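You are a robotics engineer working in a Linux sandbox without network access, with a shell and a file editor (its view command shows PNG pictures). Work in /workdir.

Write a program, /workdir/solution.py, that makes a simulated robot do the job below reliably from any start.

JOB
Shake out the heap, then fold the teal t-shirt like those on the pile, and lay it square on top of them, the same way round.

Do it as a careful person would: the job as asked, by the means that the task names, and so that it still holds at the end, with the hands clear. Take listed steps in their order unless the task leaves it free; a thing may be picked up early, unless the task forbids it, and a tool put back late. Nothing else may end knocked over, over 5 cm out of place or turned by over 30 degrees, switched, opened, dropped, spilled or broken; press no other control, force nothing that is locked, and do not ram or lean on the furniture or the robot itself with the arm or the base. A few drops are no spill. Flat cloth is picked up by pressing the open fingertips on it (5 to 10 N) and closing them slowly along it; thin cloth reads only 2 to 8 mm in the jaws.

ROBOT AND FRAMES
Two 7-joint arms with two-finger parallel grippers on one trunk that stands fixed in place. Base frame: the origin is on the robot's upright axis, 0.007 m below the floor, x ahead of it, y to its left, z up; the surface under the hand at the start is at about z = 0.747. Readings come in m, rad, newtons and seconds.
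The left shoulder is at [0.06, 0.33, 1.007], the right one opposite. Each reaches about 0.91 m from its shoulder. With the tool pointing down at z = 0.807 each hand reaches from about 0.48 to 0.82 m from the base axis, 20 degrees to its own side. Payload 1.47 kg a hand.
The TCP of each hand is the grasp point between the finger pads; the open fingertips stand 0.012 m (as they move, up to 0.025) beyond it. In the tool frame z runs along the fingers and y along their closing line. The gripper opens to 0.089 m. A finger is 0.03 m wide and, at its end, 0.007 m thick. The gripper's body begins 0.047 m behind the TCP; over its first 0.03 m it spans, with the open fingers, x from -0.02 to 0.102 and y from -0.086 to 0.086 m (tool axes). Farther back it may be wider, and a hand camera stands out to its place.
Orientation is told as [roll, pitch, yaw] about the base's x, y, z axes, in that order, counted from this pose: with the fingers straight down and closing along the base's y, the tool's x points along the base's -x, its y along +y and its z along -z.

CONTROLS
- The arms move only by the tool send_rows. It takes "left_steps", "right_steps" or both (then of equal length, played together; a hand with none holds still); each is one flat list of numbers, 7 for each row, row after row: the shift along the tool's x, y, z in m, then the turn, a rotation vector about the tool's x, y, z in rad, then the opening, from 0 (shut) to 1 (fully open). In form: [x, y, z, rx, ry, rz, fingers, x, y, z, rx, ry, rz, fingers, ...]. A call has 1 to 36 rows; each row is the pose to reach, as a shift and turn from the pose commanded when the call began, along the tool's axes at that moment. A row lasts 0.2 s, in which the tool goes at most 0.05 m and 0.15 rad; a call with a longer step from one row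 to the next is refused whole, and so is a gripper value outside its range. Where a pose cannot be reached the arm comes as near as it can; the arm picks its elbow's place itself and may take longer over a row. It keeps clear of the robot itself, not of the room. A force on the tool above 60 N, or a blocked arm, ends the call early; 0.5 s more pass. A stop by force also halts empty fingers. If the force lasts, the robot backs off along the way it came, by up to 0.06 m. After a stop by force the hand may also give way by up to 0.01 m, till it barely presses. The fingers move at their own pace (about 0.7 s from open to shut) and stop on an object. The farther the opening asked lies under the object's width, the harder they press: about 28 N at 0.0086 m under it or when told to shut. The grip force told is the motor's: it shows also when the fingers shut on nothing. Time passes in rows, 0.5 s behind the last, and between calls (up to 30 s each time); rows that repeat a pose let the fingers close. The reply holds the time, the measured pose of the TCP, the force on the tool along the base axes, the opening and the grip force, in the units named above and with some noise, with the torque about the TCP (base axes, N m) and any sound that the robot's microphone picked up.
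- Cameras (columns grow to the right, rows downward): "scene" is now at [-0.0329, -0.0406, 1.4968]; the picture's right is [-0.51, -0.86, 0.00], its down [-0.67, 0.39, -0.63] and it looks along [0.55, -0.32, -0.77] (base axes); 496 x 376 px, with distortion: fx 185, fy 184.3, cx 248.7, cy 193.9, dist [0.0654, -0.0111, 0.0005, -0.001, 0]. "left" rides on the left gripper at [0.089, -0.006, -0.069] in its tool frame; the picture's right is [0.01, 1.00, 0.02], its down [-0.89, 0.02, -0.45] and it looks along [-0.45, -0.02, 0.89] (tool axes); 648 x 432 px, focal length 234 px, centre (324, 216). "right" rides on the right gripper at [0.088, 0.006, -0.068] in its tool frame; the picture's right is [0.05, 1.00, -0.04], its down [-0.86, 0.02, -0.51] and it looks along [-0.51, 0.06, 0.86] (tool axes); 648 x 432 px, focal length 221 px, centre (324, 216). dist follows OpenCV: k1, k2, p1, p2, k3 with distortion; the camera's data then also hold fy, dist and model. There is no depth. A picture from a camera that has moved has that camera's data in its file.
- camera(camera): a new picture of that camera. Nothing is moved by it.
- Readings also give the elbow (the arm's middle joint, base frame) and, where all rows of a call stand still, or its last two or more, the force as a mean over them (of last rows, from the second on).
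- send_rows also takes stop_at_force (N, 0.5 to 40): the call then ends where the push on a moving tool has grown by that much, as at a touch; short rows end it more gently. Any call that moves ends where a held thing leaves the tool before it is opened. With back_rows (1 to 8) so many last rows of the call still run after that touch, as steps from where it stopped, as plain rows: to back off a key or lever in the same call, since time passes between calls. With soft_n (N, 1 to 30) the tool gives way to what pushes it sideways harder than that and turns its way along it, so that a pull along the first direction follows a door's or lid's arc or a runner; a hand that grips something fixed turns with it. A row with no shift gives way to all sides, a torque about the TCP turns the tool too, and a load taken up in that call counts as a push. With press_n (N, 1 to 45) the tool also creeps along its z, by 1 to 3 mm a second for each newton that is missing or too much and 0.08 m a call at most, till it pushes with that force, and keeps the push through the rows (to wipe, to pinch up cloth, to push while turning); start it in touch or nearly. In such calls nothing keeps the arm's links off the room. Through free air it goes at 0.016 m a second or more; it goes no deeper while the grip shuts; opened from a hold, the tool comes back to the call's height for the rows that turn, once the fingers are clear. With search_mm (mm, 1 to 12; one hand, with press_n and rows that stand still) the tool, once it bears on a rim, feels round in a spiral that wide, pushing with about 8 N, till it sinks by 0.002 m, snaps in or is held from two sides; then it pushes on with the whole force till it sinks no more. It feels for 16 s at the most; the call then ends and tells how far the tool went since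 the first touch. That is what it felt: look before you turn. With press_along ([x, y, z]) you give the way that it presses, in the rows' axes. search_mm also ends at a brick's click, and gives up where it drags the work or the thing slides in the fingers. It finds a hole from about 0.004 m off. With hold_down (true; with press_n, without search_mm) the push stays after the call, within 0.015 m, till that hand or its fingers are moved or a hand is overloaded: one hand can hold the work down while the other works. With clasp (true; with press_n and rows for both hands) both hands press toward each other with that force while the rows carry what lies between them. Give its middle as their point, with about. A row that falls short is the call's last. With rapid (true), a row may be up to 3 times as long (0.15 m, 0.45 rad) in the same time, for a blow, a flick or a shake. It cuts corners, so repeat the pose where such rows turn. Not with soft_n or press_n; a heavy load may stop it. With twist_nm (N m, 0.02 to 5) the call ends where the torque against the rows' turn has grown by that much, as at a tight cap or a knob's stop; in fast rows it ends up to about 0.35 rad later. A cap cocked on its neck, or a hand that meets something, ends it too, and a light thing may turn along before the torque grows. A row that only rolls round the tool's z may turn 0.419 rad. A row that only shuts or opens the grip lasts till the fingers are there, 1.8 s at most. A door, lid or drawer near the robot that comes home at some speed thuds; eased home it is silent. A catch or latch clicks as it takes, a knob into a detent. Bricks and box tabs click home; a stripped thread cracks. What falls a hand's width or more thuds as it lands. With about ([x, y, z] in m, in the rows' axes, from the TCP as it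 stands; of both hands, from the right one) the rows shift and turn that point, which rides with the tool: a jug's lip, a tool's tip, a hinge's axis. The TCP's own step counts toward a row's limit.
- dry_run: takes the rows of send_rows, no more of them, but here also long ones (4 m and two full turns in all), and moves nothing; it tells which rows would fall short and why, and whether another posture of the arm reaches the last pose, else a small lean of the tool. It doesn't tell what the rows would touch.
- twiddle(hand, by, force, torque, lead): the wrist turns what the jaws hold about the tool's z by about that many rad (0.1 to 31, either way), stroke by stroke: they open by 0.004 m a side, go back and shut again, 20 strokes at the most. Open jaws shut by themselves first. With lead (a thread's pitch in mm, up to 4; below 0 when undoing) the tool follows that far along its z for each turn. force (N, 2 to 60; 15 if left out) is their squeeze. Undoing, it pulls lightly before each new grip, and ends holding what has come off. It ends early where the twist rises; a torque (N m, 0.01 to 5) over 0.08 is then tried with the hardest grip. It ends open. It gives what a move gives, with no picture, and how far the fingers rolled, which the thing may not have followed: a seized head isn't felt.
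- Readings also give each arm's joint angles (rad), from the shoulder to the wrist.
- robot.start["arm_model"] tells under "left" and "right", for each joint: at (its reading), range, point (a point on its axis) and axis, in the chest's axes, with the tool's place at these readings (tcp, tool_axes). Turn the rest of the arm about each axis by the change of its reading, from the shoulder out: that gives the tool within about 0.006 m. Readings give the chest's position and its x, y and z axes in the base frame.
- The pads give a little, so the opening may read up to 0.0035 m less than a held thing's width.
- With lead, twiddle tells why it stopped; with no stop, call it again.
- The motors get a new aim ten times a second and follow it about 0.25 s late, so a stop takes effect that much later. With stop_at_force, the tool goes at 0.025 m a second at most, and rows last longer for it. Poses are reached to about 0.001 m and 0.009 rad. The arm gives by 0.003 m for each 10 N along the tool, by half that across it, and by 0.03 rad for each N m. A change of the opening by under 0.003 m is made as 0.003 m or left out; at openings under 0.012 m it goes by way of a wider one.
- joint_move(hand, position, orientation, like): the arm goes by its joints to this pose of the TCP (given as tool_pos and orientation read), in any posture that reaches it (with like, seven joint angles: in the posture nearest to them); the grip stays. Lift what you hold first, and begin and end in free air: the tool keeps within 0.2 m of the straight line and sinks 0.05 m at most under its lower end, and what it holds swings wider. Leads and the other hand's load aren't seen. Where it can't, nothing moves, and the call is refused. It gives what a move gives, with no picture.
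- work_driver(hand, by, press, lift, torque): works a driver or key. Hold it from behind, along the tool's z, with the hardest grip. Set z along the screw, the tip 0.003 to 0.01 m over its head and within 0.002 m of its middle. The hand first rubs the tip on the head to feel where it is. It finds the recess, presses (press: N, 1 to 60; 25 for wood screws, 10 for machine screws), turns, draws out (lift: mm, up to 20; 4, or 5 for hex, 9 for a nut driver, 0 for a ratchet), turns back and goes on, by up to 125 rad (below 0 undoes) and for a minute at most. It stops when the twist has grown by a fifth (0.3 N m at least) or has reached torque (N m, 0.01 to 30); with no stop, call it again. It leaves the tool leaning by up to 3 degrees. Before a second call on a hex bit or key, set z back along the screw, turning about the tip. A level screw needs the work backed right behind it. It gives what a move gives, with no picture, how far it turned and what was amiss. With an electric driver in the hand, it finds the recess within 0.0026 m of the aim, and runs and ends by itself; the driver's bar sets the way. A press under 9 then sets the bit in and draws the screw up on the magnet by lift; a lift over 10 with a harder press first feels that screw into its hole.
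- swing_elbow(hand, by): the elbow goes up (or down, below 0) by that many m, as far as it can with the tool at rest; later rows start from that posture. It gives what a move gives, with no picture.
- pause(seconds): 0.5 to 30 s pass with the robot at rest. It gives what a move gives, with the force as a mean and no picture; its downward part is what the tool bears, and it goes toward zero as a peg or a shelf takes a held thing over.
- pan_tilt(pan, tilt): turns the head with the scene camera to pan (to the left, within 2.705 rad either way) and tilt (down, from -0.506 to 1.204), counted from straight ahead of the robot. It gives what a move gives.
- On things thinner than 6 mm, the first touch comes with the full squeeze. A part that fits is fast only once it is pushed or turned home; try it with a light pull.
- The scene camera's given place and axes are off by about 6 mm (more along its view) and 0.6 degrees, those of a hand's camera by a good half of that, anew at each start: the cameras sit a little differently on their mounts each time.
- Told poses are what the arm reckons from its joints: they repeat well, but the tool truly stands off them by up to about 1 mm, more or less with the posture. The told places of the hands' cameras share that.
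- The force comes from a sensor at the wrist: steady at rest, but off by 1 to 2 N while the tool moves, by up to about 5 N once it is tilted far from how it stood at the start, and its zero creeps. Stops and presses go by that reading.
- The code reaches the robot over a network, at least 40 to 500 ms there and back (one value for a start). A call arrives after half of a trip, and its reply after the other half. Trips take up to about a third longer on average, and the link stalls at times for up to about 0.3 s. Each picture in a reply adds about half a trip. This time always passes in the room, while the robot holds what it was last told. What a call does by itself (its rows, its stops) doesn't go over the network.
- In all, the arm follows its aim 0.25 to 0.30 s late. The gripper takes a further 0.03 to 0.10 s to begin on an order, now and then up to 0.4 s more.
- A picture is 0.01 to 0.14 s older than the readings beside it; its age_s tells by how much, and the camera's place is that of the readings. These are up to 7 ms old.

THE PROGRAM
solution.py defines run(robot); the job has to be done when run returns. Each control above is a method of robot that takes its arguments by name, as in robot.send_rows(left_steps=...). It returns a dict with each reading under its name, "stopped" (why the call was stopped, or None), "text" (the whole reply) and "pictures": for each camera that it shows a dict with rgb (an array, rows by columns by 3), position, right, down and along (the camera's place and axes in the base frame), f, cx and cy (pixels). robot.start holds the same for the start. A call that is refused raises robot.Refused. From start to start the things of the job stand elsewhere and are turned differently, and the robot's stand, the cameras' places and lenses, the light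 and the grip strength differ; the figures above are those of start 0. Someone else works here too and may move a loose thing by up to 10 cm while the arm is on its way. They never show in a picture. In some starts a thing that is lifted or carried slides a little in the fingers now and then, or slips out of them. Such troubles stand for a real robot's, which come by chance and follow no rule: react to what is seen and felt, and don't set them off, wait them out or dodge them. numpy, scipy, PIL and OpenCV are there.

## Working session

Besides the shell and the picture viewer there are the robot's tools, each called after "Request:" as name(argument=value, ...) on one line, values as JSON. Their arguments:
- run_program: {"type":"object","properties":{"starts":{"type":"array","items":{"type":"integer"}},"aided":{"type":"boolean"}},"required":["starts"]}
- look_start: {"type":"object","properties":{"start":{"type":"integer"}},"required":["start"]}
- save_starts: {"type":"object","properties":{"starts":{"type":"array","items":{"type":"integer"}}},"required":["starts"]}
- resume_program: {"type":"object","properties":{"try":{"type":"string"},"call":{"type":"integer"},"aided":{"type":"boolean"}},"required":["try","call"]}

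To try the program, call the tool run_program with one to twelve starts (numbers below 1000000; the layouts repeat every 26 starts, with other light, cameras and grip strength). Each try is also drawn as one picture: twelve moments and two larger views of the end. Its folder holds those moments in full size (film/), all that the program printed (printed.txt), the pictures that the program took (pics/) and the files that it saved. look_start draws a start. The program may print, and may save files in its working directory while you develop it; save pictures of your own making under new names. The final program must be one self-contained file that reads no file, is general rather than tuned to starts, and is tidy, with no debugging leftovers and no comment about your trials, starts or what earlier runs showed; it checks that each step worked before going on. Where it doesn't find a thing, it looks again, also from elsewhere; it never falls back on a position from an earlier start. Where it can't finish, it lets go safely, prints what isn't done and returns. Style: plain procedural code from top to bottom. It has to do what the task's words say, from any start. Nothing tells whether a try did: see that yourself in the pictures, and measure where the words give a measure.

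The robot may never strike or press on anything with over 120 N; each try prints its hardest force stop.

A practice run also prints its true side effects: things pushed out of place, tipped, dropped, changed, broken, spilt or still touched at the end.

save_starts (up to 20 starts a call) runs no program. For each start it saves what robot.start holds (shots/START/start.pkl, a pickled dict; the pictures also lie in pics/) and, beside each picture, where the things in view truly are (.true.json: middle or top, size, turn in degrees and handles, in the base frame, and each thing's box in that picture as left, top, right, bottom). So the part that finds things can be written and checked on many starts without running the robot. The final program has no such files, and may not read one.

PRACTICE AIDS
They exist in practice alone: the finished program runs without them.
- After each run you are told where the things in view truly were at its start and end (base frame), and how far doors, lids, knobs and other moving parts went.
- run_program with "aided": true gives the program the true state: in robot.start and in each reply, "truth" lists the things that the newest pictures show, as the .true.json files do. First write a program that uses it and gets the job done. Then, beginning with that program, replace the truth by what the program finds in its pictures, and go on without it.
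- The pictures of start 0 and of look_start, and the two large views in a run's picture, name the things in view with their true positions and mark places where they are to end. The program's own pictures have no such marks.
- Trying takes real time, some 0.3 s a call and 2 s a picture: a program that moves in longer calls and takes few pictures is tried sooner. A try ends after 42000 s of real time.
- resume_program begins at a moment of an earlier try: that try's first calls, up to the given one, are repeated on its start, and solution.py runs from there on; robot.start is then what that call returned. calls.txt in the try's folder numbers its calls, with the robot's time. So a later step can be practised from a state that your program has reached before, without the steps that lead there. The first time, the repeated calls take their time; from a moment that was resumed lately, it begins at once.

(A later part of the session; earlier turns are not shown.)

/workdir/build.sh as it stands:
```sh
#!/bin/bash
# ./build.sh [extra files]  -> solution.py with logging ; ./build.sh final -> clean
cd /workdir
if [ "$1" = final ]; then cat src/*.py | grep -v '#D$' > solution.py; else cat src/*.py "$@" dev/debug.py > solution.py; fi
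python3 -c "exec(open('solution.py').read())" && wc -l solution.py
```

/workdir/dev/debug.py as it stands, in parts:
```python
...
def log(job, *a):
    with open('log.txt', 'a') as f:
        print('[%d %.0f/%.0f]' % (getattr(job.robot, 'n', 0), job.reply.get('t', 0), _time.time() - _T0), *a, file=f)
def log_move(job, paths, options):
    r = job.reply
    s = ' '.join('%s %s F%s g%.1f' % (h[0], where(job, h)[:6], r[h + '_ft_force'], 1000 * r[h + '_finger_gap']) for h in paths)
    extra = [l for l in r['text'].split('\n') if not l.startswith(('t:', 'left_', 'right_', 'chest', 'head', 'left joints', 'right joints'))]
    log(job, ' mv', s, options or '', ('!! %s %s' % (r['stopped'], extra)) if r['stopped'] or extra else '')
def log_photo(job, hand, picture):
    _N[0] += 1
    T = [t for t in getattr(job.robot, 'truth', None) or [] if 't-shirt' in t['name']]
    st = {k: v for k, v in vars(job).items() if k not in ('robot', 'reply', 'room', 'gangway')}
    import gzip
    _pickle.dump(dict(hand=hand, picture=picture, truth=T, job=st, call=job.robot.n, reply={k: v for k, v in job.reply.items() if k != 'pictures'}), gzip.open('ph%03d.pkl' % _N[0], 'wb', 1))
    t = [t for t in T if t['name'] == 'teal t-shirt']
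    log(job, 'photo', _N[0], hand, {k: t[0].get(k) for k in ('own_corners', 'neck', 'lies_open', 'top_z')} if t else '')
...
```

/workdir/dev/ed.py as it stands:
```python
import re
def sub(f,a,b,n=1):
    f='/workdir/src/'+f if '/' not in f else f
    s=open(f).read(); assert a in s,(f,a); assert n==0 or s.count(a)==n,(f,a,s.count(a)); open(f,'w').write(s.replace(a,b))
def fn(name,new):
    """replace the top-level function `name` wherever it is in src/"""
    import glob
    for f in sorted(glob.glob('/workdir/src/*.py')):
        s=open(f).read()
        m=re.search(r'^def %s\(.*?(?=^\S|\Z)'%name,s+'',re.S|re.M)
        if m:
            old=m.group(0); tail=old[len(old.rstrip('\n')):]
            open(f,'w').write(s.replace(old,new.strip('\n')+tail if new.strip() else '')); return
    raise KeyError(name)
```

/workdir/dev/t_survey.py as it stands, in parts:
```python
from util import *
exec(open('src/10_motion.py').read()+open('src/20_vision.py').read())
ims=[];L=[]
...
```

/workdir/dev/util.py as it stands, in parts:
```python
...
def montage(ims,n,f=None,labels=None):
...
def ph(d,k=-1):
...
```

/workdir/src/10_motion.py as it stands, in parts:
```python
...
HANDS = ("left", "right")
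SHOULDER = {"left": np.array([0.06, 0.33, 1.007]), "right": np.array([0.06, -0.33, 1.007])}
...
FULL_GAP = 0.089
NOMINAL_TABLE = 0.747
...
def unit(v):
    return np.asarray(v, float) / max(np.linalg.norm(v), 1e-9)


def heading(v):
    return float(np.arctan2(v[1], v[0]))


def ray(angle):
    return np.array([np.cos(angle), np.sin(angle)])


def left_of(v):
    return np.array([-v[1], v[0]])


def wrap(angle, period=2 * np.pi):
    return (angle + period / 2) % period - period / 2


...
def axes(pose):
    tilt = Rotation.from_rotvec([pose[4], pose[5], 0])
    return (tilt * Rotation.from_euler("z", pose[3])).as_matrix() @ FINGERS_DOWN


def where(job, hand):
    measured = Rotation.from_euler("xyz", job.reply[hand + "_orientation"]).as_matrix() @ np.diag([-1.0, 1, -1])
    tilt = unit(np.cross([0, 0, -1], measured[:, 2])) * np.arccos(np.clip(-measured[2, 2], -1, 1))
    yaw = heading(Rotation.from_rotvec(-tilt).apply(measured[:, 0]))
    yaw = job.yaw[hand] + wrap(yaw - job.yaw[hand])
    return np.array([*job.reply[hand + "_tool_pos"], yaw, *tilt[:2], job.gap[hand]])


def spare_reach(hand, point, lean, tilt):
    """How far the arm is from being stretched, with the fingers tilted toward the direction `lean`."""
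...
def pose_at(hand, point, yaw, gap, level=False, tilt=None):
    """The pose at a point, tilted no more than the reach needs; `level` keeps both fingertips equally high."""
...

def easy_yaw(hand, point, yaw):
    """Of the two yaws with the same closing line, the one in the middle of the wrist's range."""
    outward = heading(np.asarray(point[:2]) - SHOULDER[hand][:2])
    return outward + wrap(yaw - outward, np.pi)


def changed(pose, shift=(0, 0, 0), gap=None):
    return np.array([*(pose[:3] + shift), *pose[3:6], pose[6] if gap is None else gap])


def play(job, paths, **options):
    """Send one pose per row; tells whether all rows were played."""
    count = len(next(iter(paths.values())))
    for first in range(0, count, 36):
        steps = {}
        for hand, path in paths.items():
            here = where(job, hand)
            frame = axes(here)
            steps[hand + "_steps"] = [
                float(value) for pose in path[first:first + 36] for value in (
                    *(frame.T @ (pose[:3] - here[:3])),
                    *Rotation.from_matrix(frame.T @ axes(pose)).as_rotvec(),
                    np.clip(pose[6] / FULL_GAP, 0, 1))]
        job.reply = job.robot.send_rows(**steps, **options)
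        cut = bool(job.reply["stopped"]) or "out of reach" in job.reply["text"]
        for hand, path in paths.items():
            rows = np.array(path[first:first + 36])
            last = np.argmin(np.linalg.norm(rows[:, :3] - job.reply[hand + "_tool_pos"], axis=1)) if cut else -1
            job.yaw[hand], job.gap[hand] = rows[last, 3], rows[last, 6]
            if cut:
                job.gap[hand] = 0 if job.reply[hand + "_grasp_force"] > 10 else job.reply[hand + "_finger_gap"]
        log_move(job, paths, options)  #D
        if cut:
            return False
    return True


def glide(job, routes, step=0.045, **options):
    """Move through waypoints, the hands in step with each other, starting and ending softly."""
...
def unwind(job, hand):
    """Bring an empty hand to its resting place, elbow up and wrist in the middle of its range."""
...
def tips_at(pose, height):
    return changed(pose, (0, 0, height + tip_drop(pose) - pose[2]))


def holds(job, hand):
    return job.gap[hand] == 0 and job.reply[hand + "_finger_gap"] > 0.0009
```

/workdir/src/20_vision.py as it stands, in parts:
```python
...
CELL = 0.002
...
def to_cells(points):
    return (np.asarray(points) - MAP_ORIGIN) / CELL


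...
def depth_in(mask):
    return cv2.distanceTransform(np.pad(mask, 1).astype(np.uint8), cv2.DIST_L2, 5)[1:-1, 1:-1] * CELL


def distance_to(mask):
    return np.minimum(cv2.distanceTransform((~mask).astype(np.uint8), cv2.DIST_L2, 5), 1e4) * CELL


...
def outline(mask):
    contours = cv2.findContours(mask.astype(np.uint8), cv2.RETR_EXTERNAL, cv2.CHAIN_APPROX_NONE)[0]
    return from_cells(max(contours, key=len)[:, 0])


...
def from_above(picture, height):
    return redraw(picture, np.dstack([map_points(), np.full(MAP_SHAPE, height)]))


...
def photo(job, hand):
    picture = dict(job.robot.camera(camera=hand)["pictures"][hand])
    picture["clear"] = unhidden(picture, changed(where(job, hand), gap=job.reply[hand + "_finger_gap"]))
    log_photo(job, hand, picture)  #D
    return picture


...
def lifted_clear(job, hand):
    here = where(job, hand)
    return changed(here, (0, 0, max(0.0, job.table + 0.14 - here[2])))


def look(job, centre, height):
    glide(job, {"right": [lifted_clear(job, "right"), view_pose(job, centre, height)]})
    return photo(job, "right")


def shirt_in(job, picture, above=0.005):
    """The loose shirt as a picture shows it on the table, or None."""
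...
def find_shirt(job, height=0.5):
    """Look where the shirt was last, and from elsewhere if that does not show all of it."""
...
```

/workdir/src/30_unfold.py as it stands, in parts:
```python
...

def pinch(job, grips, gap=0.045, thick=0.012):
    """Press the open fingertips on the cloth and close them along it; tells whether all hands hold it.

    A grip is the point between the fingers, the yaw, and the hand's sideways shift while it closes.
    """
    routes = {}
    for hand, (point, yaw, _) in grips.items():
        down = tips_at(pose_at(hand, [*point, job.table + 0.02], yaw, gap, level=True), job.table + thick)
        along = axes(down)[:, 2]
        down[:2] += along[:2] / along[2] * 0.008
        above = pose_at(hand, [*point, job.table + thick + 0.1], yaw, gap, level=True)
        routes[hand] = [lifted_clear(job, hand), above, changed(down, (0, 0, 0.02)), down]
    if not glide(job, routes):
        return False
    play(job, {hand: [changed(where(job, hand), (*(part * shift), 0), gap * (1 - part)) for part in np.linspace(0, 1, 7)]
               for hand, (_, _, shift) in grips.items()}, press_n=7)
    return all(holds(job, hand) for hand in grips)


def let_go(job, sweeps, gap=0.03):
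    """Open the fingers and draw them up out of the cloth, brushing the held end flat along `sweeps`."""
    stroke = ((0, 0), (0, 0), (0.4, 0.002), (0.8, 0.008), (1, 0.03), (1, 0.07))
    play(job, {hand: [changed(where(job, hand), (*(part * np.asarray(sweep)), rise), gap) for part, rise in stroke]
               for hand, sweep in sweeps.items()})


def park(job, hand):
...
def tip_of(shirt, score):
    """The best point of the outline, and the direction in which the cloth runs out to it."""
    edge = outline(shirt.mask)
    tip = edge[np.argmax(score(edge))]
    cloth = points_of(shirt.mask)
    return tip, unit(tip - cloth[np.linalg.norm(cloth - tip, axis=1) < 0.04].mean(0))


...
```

View /workdir/view/a.png

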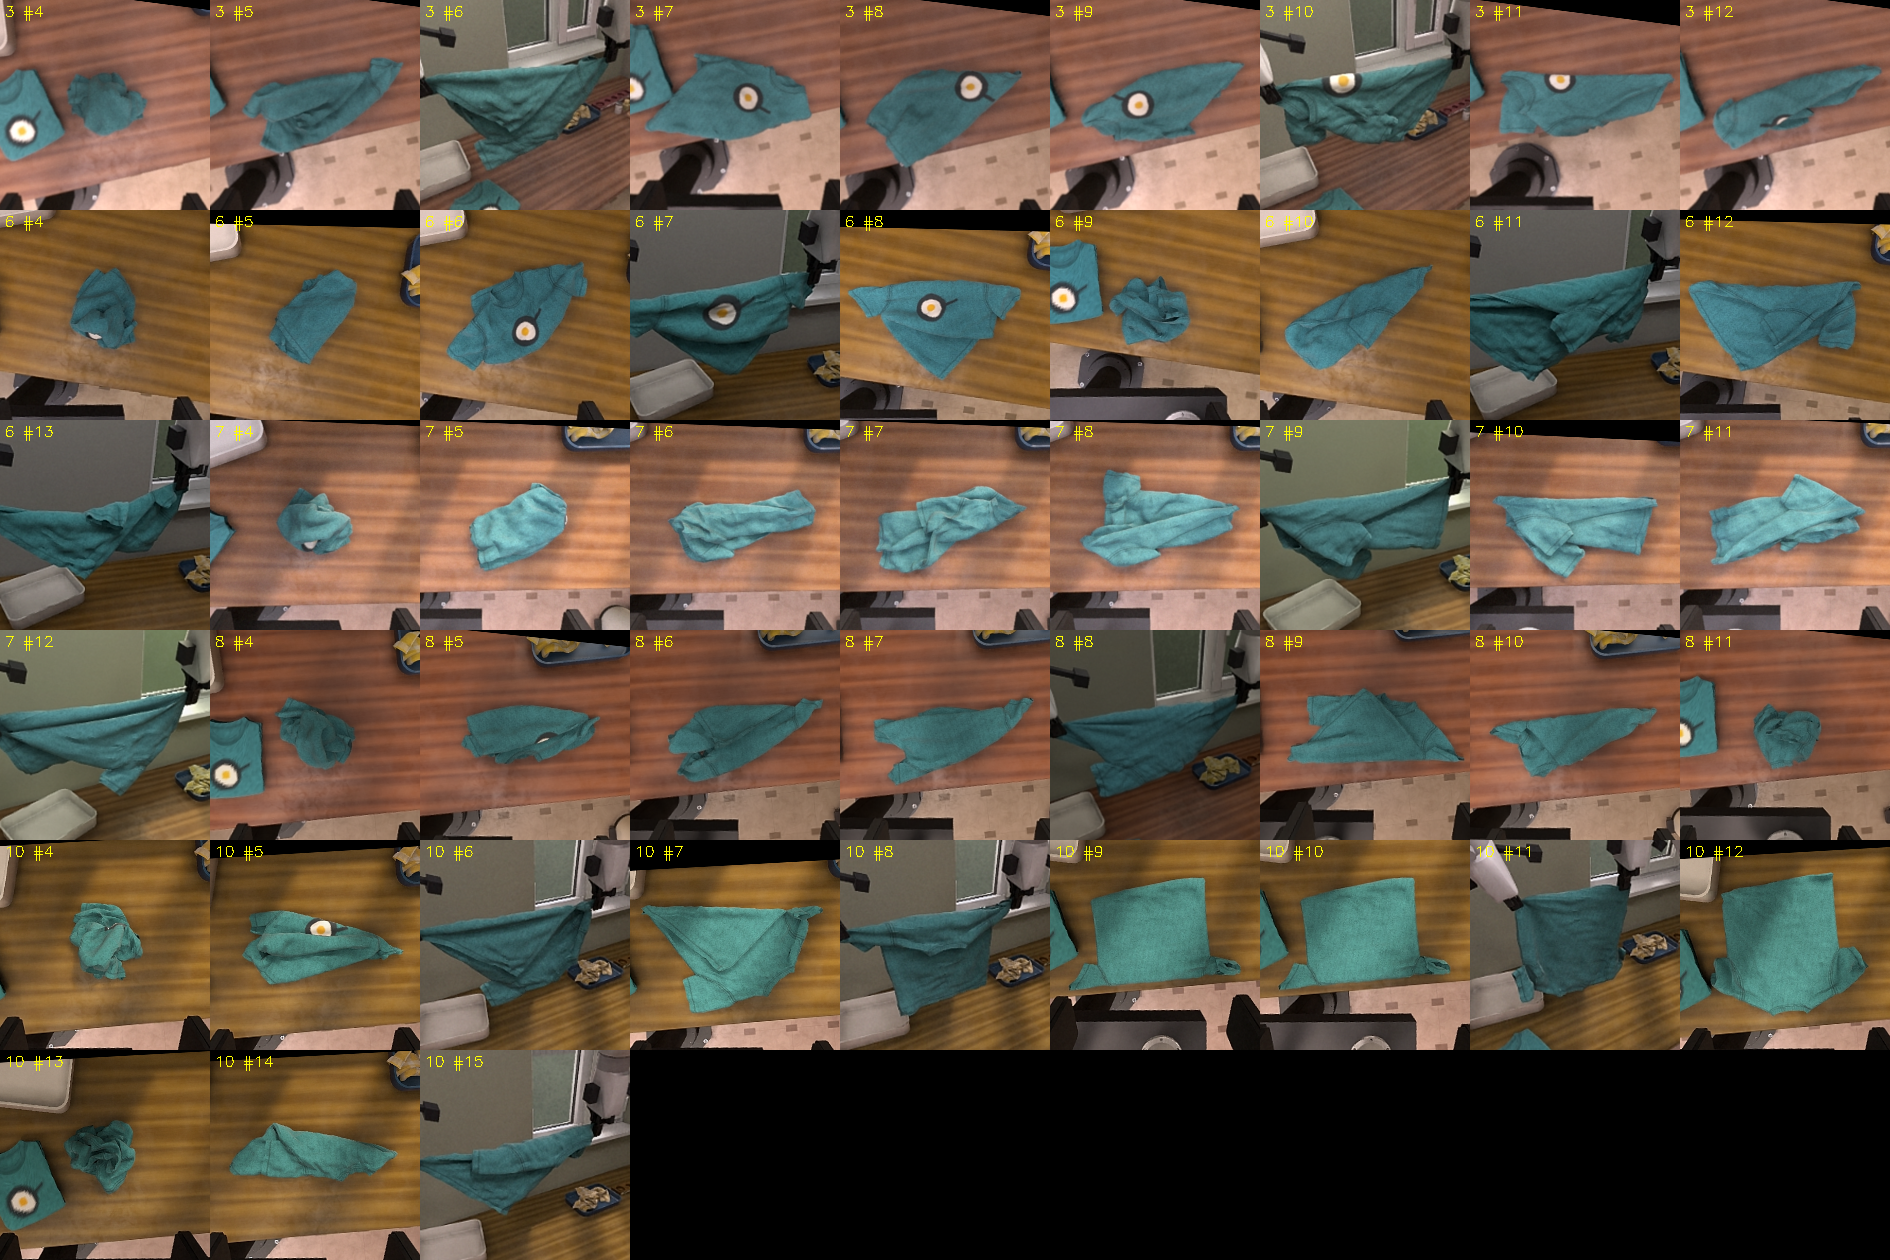

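```bash
cd /workdir && f(){ awk "/photo $2 /{p=1;next} /photo $3 /{p=0} p" runs/007_start$1/log.txt | grep ' mv ' | sed -E 's/\[ ?(-?[0-9.]+) +(-?[0-9.]+) +(-?[0-9.]+) +-?[0-9.]+ +-?[0-9.]+ +-?[0-9.]+ *\]/\3/g; s/^\[([0-9]+) [0-9/]+\]/\1/' | cut -c1-130 | sed -n "$4"; echo; }; f 6 8 9 2,9p; f 8 10 11 2,8p; f 10 12 13 2,8p; f 1 6 7 2,6p; f 3 7 8 2,6p; f 12 8 9 2,6p; grep -h -E "STATE|PAIR|ROPE" runs/007_start10/log.txt | sed -E 's/([0-9]\.[0-9]{3})[0-9]+/\1/g' | cut -c1-140 | sed -n 5,10p
```

```text
43  mv l 0.773 F[-2.8, 0.7, 7.0] g3.6 r 0.775 F[-1.8, 0.4, 7.9] g6.8 {'press_n': 7} 
44  mv l 1.302 F[-0.6, 0.1, -0.6] g3.6 r 1.304 F[-0.2, 0.1, -0.5] g6.5  
45  mv l 1.304 F[-0.8, -0.9, -0.5] g3.6 r 1.306 F[-0.6, 1.6, -0.5] g6.5 {'stop_at_force': 1.5} !! stopped in row 2 (left hand): th
46  mv r 1.306 F[-0.5, 0.6, 0.0] g40.5  
47  mv r 1.15 F[-0.2, 0.6, 0.5] g86.9  
48  mv l 1.367 F[-1.4, 0.9, -1.4] g3.6  
49  mv l 1.367 F[-1.7, 0.9, -0.9] g3.6 {'rapid': True} 
50  mv l 0.793 F[-0.7, 1.8, 9.7] g3.6  

65  mv l 0.757 F[-1.9, 0.0, 6.7] g3.6 r 0.759 F[-1.1, 0.1, 7.2] g7.5 {'press_n': 7} 
66  mv l 1.287 F[0.0, -0.5, -0.7] g3.6 r 1.289 F[0.2, 0.3, -0.5] g7.3  
67  mv l 1.29 F[-0.3, -2.4, -0.8] g3.6 r 1.29 F[0.1, 1.6, -0.8] g7.3 {'stop_at_force': 1.5} !! stopped in row 3 (right hand): the 
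68  mv r 1.29 F[0.2, 0.2, -0.4] g40.3  
69  mv r 1.15 F[-0.2, 0.3, -0.1] g86.3  
70  mv l 1.352 F[0.0, -1.0, -1.0] g3.6  
71  mv l 1.352 F[-0.5, -0.9, -0.8] g3.6 {'rapid': True} 

60  mv l 0.772 F[1.0, 0.5, 7.3] g8.8 r 0.771 F[-1.0, -0.6, 8.1] g4.7 {'press_n': 7} 
61  mv l 1.299 F[0.2, 0.0, -0.2] g2.7 r 1.3 F[-0.6, -0.3, -0.1] g4.5  
62  mv l 1.3 F[0.0, -0.4, -0.4] g2.7 r 1.301 F[-0.6, 0.7, -0.5] g4.5 {'stop_at_force': 1.5} !! stopped in row 2 (right hand): the 
63  mv r 1.301 F[-0.7, 0.2, -0.1] g40.5  
64  mv r 1.151 F[-0.2, 0.2, -0.6] g86.7  
65  mv l 1.365 F[0.4, 0.2, -0.5] g2.7  
66  mv l 1.364 F[0.0, -0.1, -0.8] g2.7 {'rapid': True} 

32  mv l 0.774 F[-0.3, -0.3, 7.0] g7.9 r 0.777 F[-1.2, 0.0, 6.5] g7.9 {'press_n': 7} 
33  mv l 1.303 F[-1.0, 0.7, 0.8] g7.6 r 1.303 F[-0.3, 0.8, -0.4] g7.2  
34  mv l 1.304 F[-0.7, -0.2, 0.6] g7.6 r 1.306 F[-0.2, 1.7, -0.5] g4.0 {'stop_at_force': 1.5} !! stopped in row 3 (left hand): the
35  mv l 1.306 F[-0.8, 0.8, 1.1] g39.6  
36  mv l 1.12 F[0.0, 0.3, 0.2] g88.6  

36  mv l 0.763 F[-2.1, 0.2, 8.3] g3.6 r 0.76 F[-1.7, 0.1, 8.5] g2.0 {'press_n': 7} 
37  mv l 1.288 F[-0.6, 0.1, 0.0] g3.6 r 1.289 F[-0.5, 0.1, -0.3] g2.0  
38  mv l 1.288 F[0.1, -0.9, 0.0] g3.6 r 1.29 F[-0.7, 0.9, -0.6] g2.0 {'stop_at_force': 1.5} !! stopped in row 2 (right hand): the 
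39  mv l 1.289 F[0.2, -0.2, -0.2] g39.6  
40  mv l 1.12 F[0.1, 0.3, 0.0] g87.4  

48  mv l 0.759 F[0.0, 1.2, 7.0] g2.8 r 0.759 F[-1.5, 0.5, 6.9] g8.1 {'press_n': 7} 
49  mv l 1.288 F[0.3, -0.2, -0.9] g2.8 r 1.289 F[0.1, 0.5, -0.4] g4.5  
50  mv l 1.291 F[0.4, -1.0, -0.5] g2.8 r 1.291 F[0.2, 0.7, -0.3] g3.9 {'stop_at_force': 1.5} !! stopped in row 3 (left hand): the 
51  mv l 1.292 F[0.6, -0.9, -0.4] g2.8 r 1.291 F[-0.2, 0.9, -0.2] g3.9 {'rapid': True} 

[33 101/754] STATE flat 0.034 creased 0.002 open 0.662 print 0.0
[33 101/754] PAIR ('sleeve', 'sleeve') [array([ 0.322, -0.253]), array([ 0.595, -0.59 ])]
[47 148/1260] STATE flat 0.031 creased 0.005 open 0.658 print 0.0
[47 148/1260] PAIR ('hem', 'hem') [array([ 0.509, -0.144]), array([ 0.565, -0.422])]
[58 188/1592] STATE flat 0.014 creased 0.004 open 0.862 print 0.0
[58 188/1592] PAIR ('shoulder', 'shoulder') [array([ 0.351, -0.194]), array([ 0.366, -0.417])]
```

```bash
cd /workdir && python3 - <<'EOF'
import pickle,gzip,glob
for d in sorted(glob.glob('runs/007*')):
    o=[]
    for f in sorted(glob.glob(d+'/ph*.pkl')):
        P=pickle.load(gzip.open(f)); r=P['reply']
        if P['hand']=='scene': o.append('%.1f:%.0f/%.1f:%.0f'%(1000*r['left_finger_gap'],r['left_grasp_force'],1000*r['right_finger_gap'],r['right_grasp_force']))
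    print(d[9:],*o)
EOF
grep -h "^\[45 " runs/007_start6/log.txt | cut -c200-800; ls runs/007_start6 | grep -v -E '^(ph|m0)'
```

```text
start0 4.3:23/4.3:25 3.6:26/3.6:28 6.5:19/3.6:24
start1 2.9:22/4.0:22 3.6:22/3.6:22 86.8:0/1.4:22 86.8:0/1.4:22
start10 4.5:27/4.7:26 3.5:28/4.7:26 3.2:25/3.5:28 3.5:27/4.5:28
start12 2.8:23/3.9:24 3.1:25/2.0:28
start2 3.6:28/4.0:28 4.0:28/3.6:28 4.0:28/3.6:27 88.8:0/2.0:28 88.8:0/2.0:28
start3 4.3:22/3.3:25 4.0:26/3.6:29
start4
start5 3.4:25/4.9:26 3.0:21/2.3:26
start6 3.6:24/3.6:28 4.8:28/3.2:28 4.8:28/3.6:28
start7 3.1:25/3.7:28 3.1:21/3.1:28
start8 4.4:24/3.9:25
start9
 2 (left hand): the force on the tool changed by as much as was asked; the commanded pose now lies on the row's line, as far along as the tool got ["stopped in row 2 (left hand): the force on the tool changed by as much as was asked; the commanded pose now lies on the row's line, as far along as the tool got"]
calls.txt
film
film.png
log.txt
pics
printed.txt
solution.py
```

```bash
cd /workdir && cat > dev/a.py <<'EOF'
from ed import *
sub('10_motion.py','''            job.yaw[hand], job.gap[hand] = rows[last, 3], rows[last, 6]
            if cut:
                job.gap[hand] = 0 if job.reply[hand + "_grasp_force"] > 10 else job.reply[hand + "_finger_gap"]
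''','''            job.yaw[hand], job.gap[hand] = rows[last, 3], rows[last, 6]
''')
sub('/workdir/dev/debug.py',"F%s g%.1f' % (h[0], where(job, h)[:6], r[h + '_ft_force'], 1000 * r[h + '_finger_gap'])","F%s g%.1f:%.0f' % (h[0], where(job, h)[:6], r[h + '_ft_force'], 1000 * r[h + '_finger_gap'], r[h + '_grasp_force'])")
sub('30_unfold.py','for part in np.linspace(0, 1, 7)]','for part in (0, 0, *np.linspace(0, 1, 7))]')
sub('30_unfold.py','gap=0.045, thick=0.012','gap=0.045, thick=0.008')
EOF
python3 dev/a.py
cat > dev/res.py <<'EOF'

def resumed(robot, run, k):
    import gzip, pickle
    P = pickle.load(gzip.open('/workdir/runs/%s/ph%03d.pkl' % (run, k)))
    job = SimpleNamespace(**P['job']); job.robot = robot; job.reply = robot.start if 'right_tool_pos' in robot.start else P['reply']
    free = job.free & ~job.pile.mask
    job.room = depth_in(free) - distance_to(free)
    job.gangway = distance_to(job.top & ~free) - depth_in(job.top & ~free)
    return job

def snap(job, cam='scene'):
    log_photo(job, 'scene', job.robot.camera(camera=cam)["pictures"][cam])
EOF
cat > dev/e5.py <<'EOF'

def sweep(job, hand, tip, out, bite, yaw, gap, rise, shift=0.5, force=7):
    """inner finger stays `bite` inside the edge; outer one is `rise` lower"""
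    def at(g, h):
        roll = np.arcsin(rise / max(g + 0.007, 0.025))
        p = tip + (gap / 2 - bite - (gap - g) * shift) * out
        pose = pose_at(hand, [*p, job.table + 0.02], yaw, g, level=True)
        pose = tips_at(pose, h)
        pose[4:6] += roll * left_of(out)
        along = axes(pose)[:, 2]
        pose[:2] += along[:2] / along[2] * 0.02
        return pose
    h = job.table + 0.007 + rise / 2
    down = at(gap, h)
    glide(job, {hand: [lifted_clear(job, hand), changed(down, (0, 0, 0.1)), changed(down, (0, 0, 0.025)), down]})
    play(job, {hand: [at(g, h) for g in (gap, gap, gap, *np.linspace(gap, 0, int(gap / 0.007) + 1), 0)]}, press_n=force)
    return holds(job, hand)

def arc(job, target, beyond, land, turn=0.0):
    start = where(job, "right")
    route = []
    for phase in np.linspace(0, np.pi, 9)[1:]:
        part = (1 - np.cos(phase)) / 2
        height = job.table + land * part + 0.004 + beyond * (0.4 * np.sin(phase) + 0.9 * min(part, 1 - part))
        point = start[:2] + part * (target - start[:2])
        route.append(tips_at(pose_at("right", [*point, height], start[3] + part * turn, 0), height))
    return route

def half_fold(job, shirt, along):
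    edge = outline(shirt.mask)
    low, high = np.percentile(edge @ along, [3, 99])
    middle = np.mean(np.percentile(edge[edge @ along < low + 0.06] @ left_of(along), [3, 97]))
    top = np.mean(np.percentile(edge[edge @ along > high - 0.1] @ left_of(along), [3, 97]))
    tip = tip_of(shirt, lambda edge: -edge @ along - 3 * np.abs(edge @ left_of(along) - middle))[0]
    bite = 0.035
    sweep(job, 'right', tip, -along, bite, easy_yaw('right', tip, heading(left_of(along))), 0.045, 0.002)
    target = (high - 0.02 - bite) * along + top * left_of(along)
    route = arc(job, target, np.linalg.norm(target - tip - bite * along) / 2, 0.015)
    glide(job, {'right': route[:4]}); snap(job)
    glide(job, {'right': route[4:]}); snap(job)
    let_go(job, {'right': 0.04 * along})

def transfer(job, shirt, along, bite=0.06, gap=0.07, rise=0.005):
    edge = outline(shirt.mask)
    low, high = np.percentile(edge @ along, [2, 98])
    middle = np.mean(np.percentile(edge[edge @ along > high - 0.08] @ left_of(along), [3, 97]))
    tip = high * along + middle * left_of(along)
    turn = wrap(job.pile.angle + np.pi - heading(along))
    outward = heading(tip - SHOULDER["right"][:2]), heading(job.pile.centre - SHOULDER["right"][:2])
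    yaw, turn = min(((heading(along) + np.pi * (k + 0.5), turn + 2 * np.pi * j) for k in range(-3, 3) for j in (-1, 0, 1)),
                    key=lambda option: max(abs(option[0] - outward[0]), abs(sum(option) - outward[1])))
    log(job, 'packet', high - low, 'yaw', yaw, turn)
    if sweep(job, 'right', tip, along, bite, yaw, gap, rise):
        snap(job)
        hang = high - low - bite
        toward = ray(job.pile.angle)
        end = job.pile.centre + ((high - low) / 2 - bite) * toward
        here = where(job, "right")
        def go(route, step=0.045):
            glide(job, {"right": [tips_at(pose_at("right", [*point, z], yaw, 0), z) for point, z, yaw in route]}, step); snap(job)
        go([(here[:2] - 0.4 * hang * along, job.table + 0.6 * hang, here[3]), (here[:2] - 0.8 * hang * along, job.pile.top + hang + 0.05, here[3])])
        go([(end - (hang + 0.02) * toward, job.pile.top + hang + 0.05, here[3] + turn)])
        go([(end - back * toward, job.pile.top + rise, here[3] + turn) for back, rise in ((hang, hang), (0.6 * hang, 0.72 * hang), (0.2 * hang, 0.35 * hang), (0, 0.015))], 0.03)
        let_go(job, {"right": 0.05 * toward}, 0.04)
    look(job, job.pile.centre, 0.4)
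EOF
cat > dev/x.py <<'EOF'

def run(robot):
    job = resumed(robot, '007_start1', 17)
    shirt = shirt_in(job, photo(job, 'right'))
    along = unit(np.array([0.497 - 0.521, -0.493 + 0.095]))
    half_fold(job, shirt, along)
    shirt = find_shirt(job, 0.35)
    transfer(job, shirt, along)
EOF
python3 - <<'EOF'
import sys; sys.path.insert(0,'dev')
from ed import *
fn('let_go','''
def let_go(job, sweeps, gap=0.03):
    """Open the fingers and draw them up out of the cloth, brushing the held end flat along `sweeps`."""
    stroke = ((0, 0), (0, 0), (0.4, 0.002), (0.8, 0.008), (1, 0.03), (1, 0.07))
    play(job, {hand: [within_reach(hand, changed(where(job, hand), (*(part * np.asarray(sweep)), rise), gap))
                      for part, rise in stroke] for hand, sweep in sweeps.items()})
''')
sub('10_motion.py','''def easy_yaw(''','''def within_reach(hand, pose):
    """The pose, leaning farther outward if the arm needs that."""
    pose, lean = pose.copy(), unit(pose[:2] - SHOULDER[hand][:2])
    for _ in range(60):
        if spare_reach(hand, pose[:3], unit(left_of(pose[4:6])), np.hypot(*pose[4:6])) > 0.012:
            break
        pose[4:6] -= 0.01 * left_of(lean)
    return pose


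def easy_yaw(''')
EOF
./build.sh dev/res.py dev/e5.py dev/x.py
```

```text
1087 solution.py
```

Request:
resume_program(try="007_start1", call=92, aided=true)

```text
start 1: the program ran to its end; ended at 335 s after 22 calls; force stops 0; side effects: none; picture: runs/008_start1/film.png
truly, at the start (base frame, m): teal t-shirt middle [0.458, -0.329, 0.783], its own corners (two of the hem, then the upper outer ends) [[0.451, -0.254, 0.749], [0.445, -0.296, 0.749], [0.455, -0.374, 0.749], [0.514, -0.23, 0.749]], the middle of its top edge [0.512, -0.347, 0.749], 20% lying open; folded teal t-shirt middle [0.511, 0.082, 0.778]; folded teal t-shirt middle [0.509, 0.09, 0.758]
truly, at the end (base frame, m): teal t-shirt middle [0.512, 0.063, 0.805], its own corners (two of the hem, then the upper outer ends) [[0.48, 0.169, 0.802], [0.582, 0.089, 0.785], [0.488, 0.111, 0.808], [0.527, 0.085, 0.789]], the middle of its top edge [0.542, 0.121, 0.803], 21% lying open; folded teal t-shirt middle [0.511, 0.082, 0.776]; folded teal t-shirt middle [0.509, 0.09, 0.757]; white basket middle [0.793, 0.06, 0.778], turned -106.0 degrees
```

```bash
cd /workdir; ls runs | tail -2
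```

```text
007_start9
008_start1
```

```bash
cd /workdir && python3 dev/seq.py 1.8 5 0.2 008_start1; cat > dev/lg.sh <<'EOF'
#!/bin/bash
grep -v " photo " /workdir/runs/$1/log.txt | sed -E 's/\[ ?(-?[0-9.]+) +(-?[0-9.]+) +(-?[0-9.]+) +(-?[0-9.]+) +-?[0-9.]+ +-?[0-9.]+ *\]/\1 \2 \3 y\4/g; s/([0-9]\.[0-9]{3})[0-9]+/\1/g; s/array//g' | cut -c1-${2:-150}
EOF
chmod +x dev/lg.sh; dev/lg.sh 008_start1 | grep -E "press|packet|!!|Error"; tail -1 runs/008_start1/log.txt; head -3 runs/008_start1/calls.txt; tail -1 runs/008_start1/calls.txt
```

```text
[3 303/1821]  mv r 0.521 -0.121 0.775 y-0.059 F[-0.2, 2.4, 6.4] g7.9:4 {'press_n': 7} 
[10 313/1901] packet 0.229 yaw -0.060 -0.531
[12 320/1955]  mv r 0.506 -0.454 0.779 y-0.059 F[-0.4, -1.7, 7.0] g6.1:17 {'press_n': 7} 
[22 334/2099] photo 9 right {'own_corners': [[0.48, 0.169, 0.802], [0.582, 0.089, 0.785], [0.488, 0.111, 0.808], [0.527, 0.085, 0.789]], 'neck': [0.542, 0.121, 0.803], 'lies_open': 0.21, 'top_z': 0.849}
1 3.4 s joint_move
2 7.1 s joint_move
3 8.3 s pan_tilt
114 334.5 s camera
```

View /workdir/view/a.png

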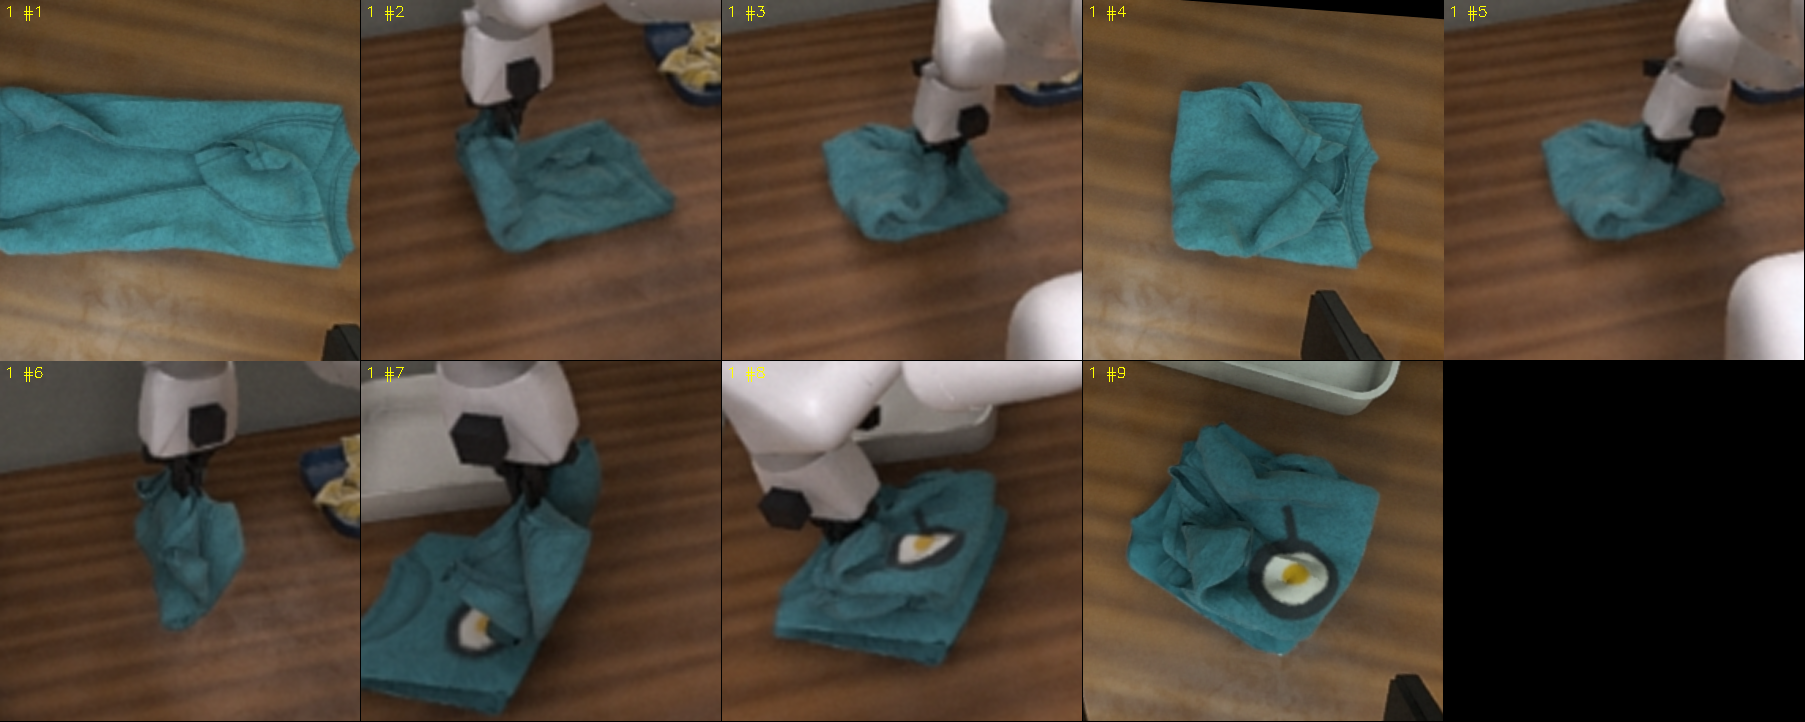

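```bash
cd /workdir && ls shots; cat > dev/a.py <<'EOF'
from t_fit import *
ims=[];L=[]
for s in (0,1,2,3,4,5,6,7,8,9,10,12):
    job,p,T=ph(f'007_start{s}',4)
    st=pickle.load(open(f'shots/{s}/start.pkl','rb')) if os.path.exists(f'shots/{s}') else None
    p=st['pictures']['scene'] if st else ph(f'007_start{s}',1)[1]
    im=from_above(p,job.table)[0].clip(0,255).astype('u1')
    cv2.drawContours(im,cv2.findContours((job.room>0).astype('u1'),1,1)[0],-1,(255,255,0),2)
    for h,c in zip(HANDS,((255,0,0),(0,0,255))): cv2.circle(im,tuple(int(v) for v in to_cells(SHOULDER[h][:2])),int(.83/CELL),c,2)
    ims.append(cv2.resize(np.ascontiguousarray(im.transpose(1,0,2)[::-1,::-1][:,:680]),None,fx=.6,fy=.6,interpolation=cv2.INTER_AREA));L.append('%d h%.2f'%(s,job.pile.angle))
montage(ims,4,'view/a.png',L)
EOF
python3 dev/a.py
```

```text
0
1
10
11
12
2
3
4
5
6
7
8
9
```

View /workdir/view/a.png

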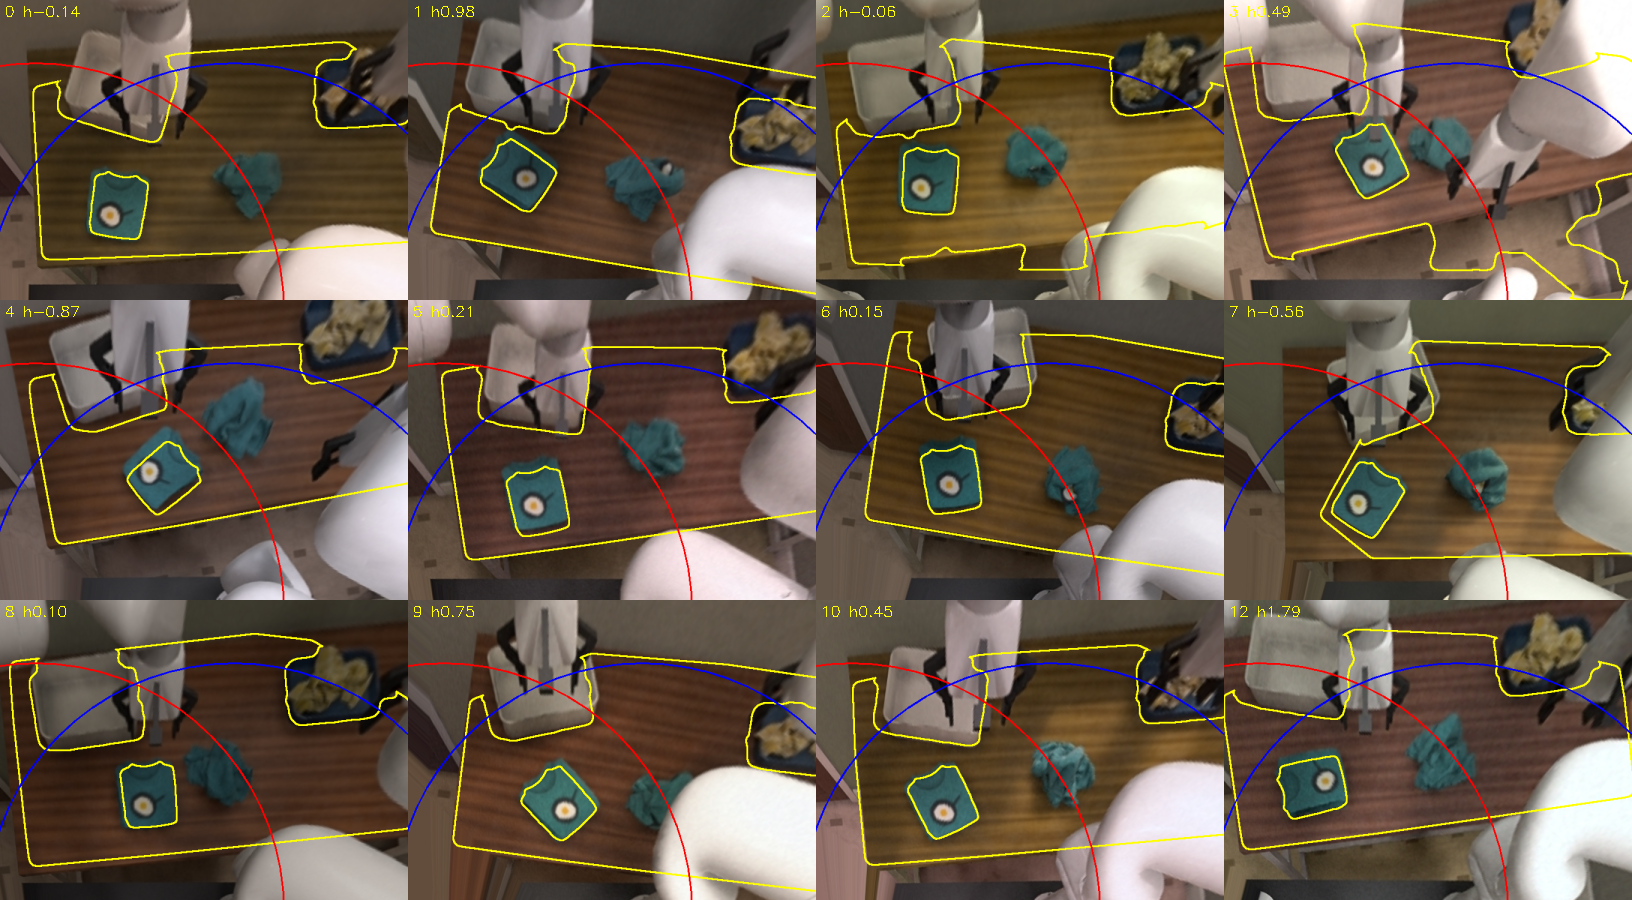

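```bash
cd /workdir && cat > dev/x.py <<'EOF'

def steps_for(job, paths):
    steps = {}
    for hand, path in paths.items():
        here = where(job, hand); frame = axes(here)
        steps[hand + "_steps"] = [float(v) for pose in path for v in (*(frame.T @ (pose[:3] - here[:3])), *Rotation.from_matrix(frame.T @ axes(pose)).as_rotvec(), np.clip(pose[6] / FULL_GAP, 0, 1))]
    return steps
def pair(mid, line, span, z, leans, gap=0.045):
    return {h: within_reach(h, pose_at(h, [*(mid + s * span / 2 * ray(line)), z], line, gap, tilt=-s * l)) for h, s, l in zip(HANDS, (-1, 1), leans)}
def run(robot):
    job = SimpleNamespace(robot=robot, reply=robot.start, table=NOMINAL_TABLE, rope=None, yaw=dict.fromkeys(HANDS, 0.0), gap=dict.fromkeys(HANDS, FULL_GAP))
    for hand in HANDS: unwind(job, hand)
    p = pair(np.array([.5, 0]), -np.pi / 2, .3, .95, (.3, .2))
    glide(job, {h: [p[h]] for h in HANDS})
    first = True
    for mid in ((.42, -.33), (.32, -.25), (.65, -.22), (.45, 0), (.62, 0), (.5, .2)):
      for span, leans in ((.13, (0, 0)), (.13, (.3, .1)), (.13, (.55, .3)), (.10, (.55, .3)), (.13, (.8, .5))):
        row = ''
        for th in np.arange(-2.0, 2.01, .4):
            ps = [pair(np.array(mid), th * k - np.pi / 2, sp, z, leans) for k, sp, z in ((0, .25, .85), (0, span, .8), (.5, span, .8), (1, span, .8))]
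            r = robot.dry_run(**steps_for(job, {h: [p[h] for p in ps] for h in HANDS}))
            t = r['text']
            if first or th > 1.9: open('t.txt', 'a').write(repr({k: v for k, v in r.items() if k != 'pictures'}) + '\n'); first = False
            row += ' ' + ('X' if 'other arm' in t else 's' if 'stretched' in t else 'j' if 'joint' in t else '?' if 'short' in t and 'row' in t else '.')
        log(job, mid, span, leans, row)
EOF
./build.sh dev/x.py
```

```text
1027 solution.py
```

Request:
run_program(starts=[0], aided=true)

```text
start 0: the program ran to its end; ended at 66 s after 333 calls; force stops 0; side effects: none; picture: runs/009_start0/film.png
truly, at the start (base frame, m): teal t-shirt middle [0.484, -0.367, 0.778], its own corners (two of the hem, then the upper outer ends) [[0.507, -0.301, 0.759], [0.437, -0.35, 0.761], [0.484, -0.356, 0.748], [0.517, -0.287, 0.748]], the middle of its top edge [0.487, -0.34, 0.758], 18% lying open; folded teal t-shirt middle [0.411, 0.052, 0.777]; folded teal t-shirt middle [0.418, 0.058, 0.757]
truly, at the end (base frame, m): teal t-shirt middle [0.484, -0.367, 0.778], its own corners (two of the hem, then the upper outer ends) [[0.507, -0.301, 0.759], [0.437, -0.35, 0.761], [0.484, -0.356, 0.748], [0.517, -0.287, 0.748]], the middle of its top edge [0.487, -0.34, 0.758], 18% lying open; folded teal t-shirt middle [0.411, 0.052, 0.777]; folded teal t-shirt middle [0.418, 0.058, 0.757]; white basket middle [0.768, 0.033, 0.777], turned -107.0 degrees
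```

```bash
cd /workdir && tail -30 runs/009_start0/log.txt | awk '{printf "%-62s\n",$0}' | sed -E 's/^\[[0-9]+ //' ; head -3 runs/009_start0/t.txt | cut -c1-600
```

```text
11/14] (0.42, -0.33) 0.13 (0, 0)  X . . . . . . . X X X   
11/16] (0.42, -0.33) 0.13 (0.3, 0.1)  . . . . . . . . . . .
11/21] (0.42, -0.33) 0.13 (0.55, 0.3)  s . . . . . . . . . .
11/25] (0.42, -0.33) 0.1 (0.55, 0.3)  s . . . . . . . . . .
11/29] (0.42, -0.33) 0.13 (0.8, 0.5)  s s . . . . . . ? ? ?
11/35] (0.32, -0.25) 0.13 (0, 0)  ? ? . . . . . X X X X   
11/39] (0.32, -0.25) 0.13 (0.3, 0.1)  j j j . . . . . . . .
11/44] (0.32, -0.25) 0.13 (0.55, 0.3)  j ? ? ? . . . . ? ? ?
11/49] (0.32, -0.25) 0.1 (0.55, 0.3)  ? ? ? ? . . . . ? ? ?
11/56] (0.32, -0.25) 0.13 (0.8, 0.5)  ? ? ? ? . . . . X X X
11/60] (0.65, -0.22) 0.13 (0, 0)  X s . . . . . . . . .  
11/64] (0.65, -0.22) 0.13 (0.3, 0.1)  s s s . . . . . . . .
11/67] (0.65, -0.22) 0.13 (0.55, 0.3)  s s s . . . . . . . .
11/70] (0.65, -0.22) 0.1 (0.55, 0.3)  s s s . . . . . . . .
11/74] (0.65, -0.22) 0.13 (0.8, 0.5)  s s s s . . . . . . .
11/79] (0.45, 0) 0.13 (0, 0)  j . . . . . . . . . X      
11/82] (0.45, 0) 0.13 (0.3, 0.1)  ? ? . . . . . . . . .  
11/85] (0.45, 0) 0.13 (0.55, 0.3)  j j . . . . . . . . . 
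11/87] (0.45, 0) 0.1 (0.55, 0.3)  ? j . . . . . . . . .  
11/91] (0.45, 0) 0.13 (0.8, 0.5)  . . . . . . . . . . .  
11/97] (0.62, 0) 0.13 (0, 0)  j . . . . . . . . X X      
11/101] (0.62, 0) 0.13 (0.3, 0.1)  X . . . . . . . . . . 
11/104] (0.62, 0) 0.13 (0.55, 0.3)  j . . . . . . . . . .
11/106] (0.62, 0) 0.1 (0.55, 0.3)  j . . . . . . . . . . 
11/110] (0.62, 0) 0.13 (0.8, 0.5)  s s . . . . . . . . . 
11/116] (0.5, 0.2) 0.13 (0, 0)  j j . . . . . . . . X    
11/119] (0.5, 0.2) 0.13 (0.3, 0.1)  j j . . . . . . . . .
11/122] (0.5, 0.2) 0.13 (0.55, 0.3)  j j . . . . . . . . .
11/125] (0.5, 0.2) 0.1 (0.55, 0.3)  j j . . . . . . . . .
11/128] (0.5, 0.2) 0.13 (0.8, 0.5)  j j . . . . . . . . .
{'stopped': None, 'text': 'left hand would fall short: row 4 (row 4: the arm would meet the other arm; short by 0.006 m and 0.105 rad; no clear posture reaches the last pose from here; it does with the tool turned by [-0.122, -0.227, 0.052] rad about the base axes)\nright hand would fall short: row 4 (row 4: the arm would meet the other arm; short by 0.006 m and 0.105 rad; another posture of the arm reaches the last pose)', 'left hand would fall short': 'row 4 (row 4: the arm would meet the other arm; short by 0.006 m and 0.105 rad; no clear posture reaches the last pose from here; it does wit
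{'stopped': None, 'text': 'left hand would fall short: row 3 (row 3: the arm would meet the other arm; short by 0.033 m and 0.524 rad; another posture of the arm reaches the last pose)', 'left hand would fall short': 'row 3 (row 3: the arm would meet the other arm; short by 0.033 m and 0.524 rad; another posture of the arm reaches the last pose)', 'truth': [{'name': 'teal t-shirt', 'centre': [0.484, -0.367, 0.778], 'corners': [[0.371, -0.377, 0.757], [0.5, -0.469, 0.765], [0.566, -0.339, 0.765], [0.509, -0.252, 0.764]], 'top_z': 0.85, 'own_corners': [[0.507, -0.301, 0.759], [0.437, -0.35, 0.76
{'stopped': None, 'text': 'every row is in reach', 'every row is in reach': '', 'truth': [{'name': 'teal t-shirt', 'centre': [0.484, -0.367, 0.778], 'corners': [[0.371, -0.377, 0.757], [0.5, -0.469, 0.765], [0.566, -0.339, 0.765], [0.509, -0.252, 0.764]], 'top_z': 0.85, 'own_corners': [[0.507, -0.301, 0.759], [0.437, -0.35, 0.761], [0.484, -0.356, 0.748], [0.517, -0.287, 0.748]], 'lies_open': 0.18, 'neck': [0.487, -0.34, 0.758]}, {'name': 'folded teal t-shirt', 'centre': [0.411, 0.052, 0.777], 'corners': [[0.288, -0.002, 0.777], [0.486, -0.053, 0.783], [0.512, 0.131, 0.785], [0.308, 0.136, 0.7
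```

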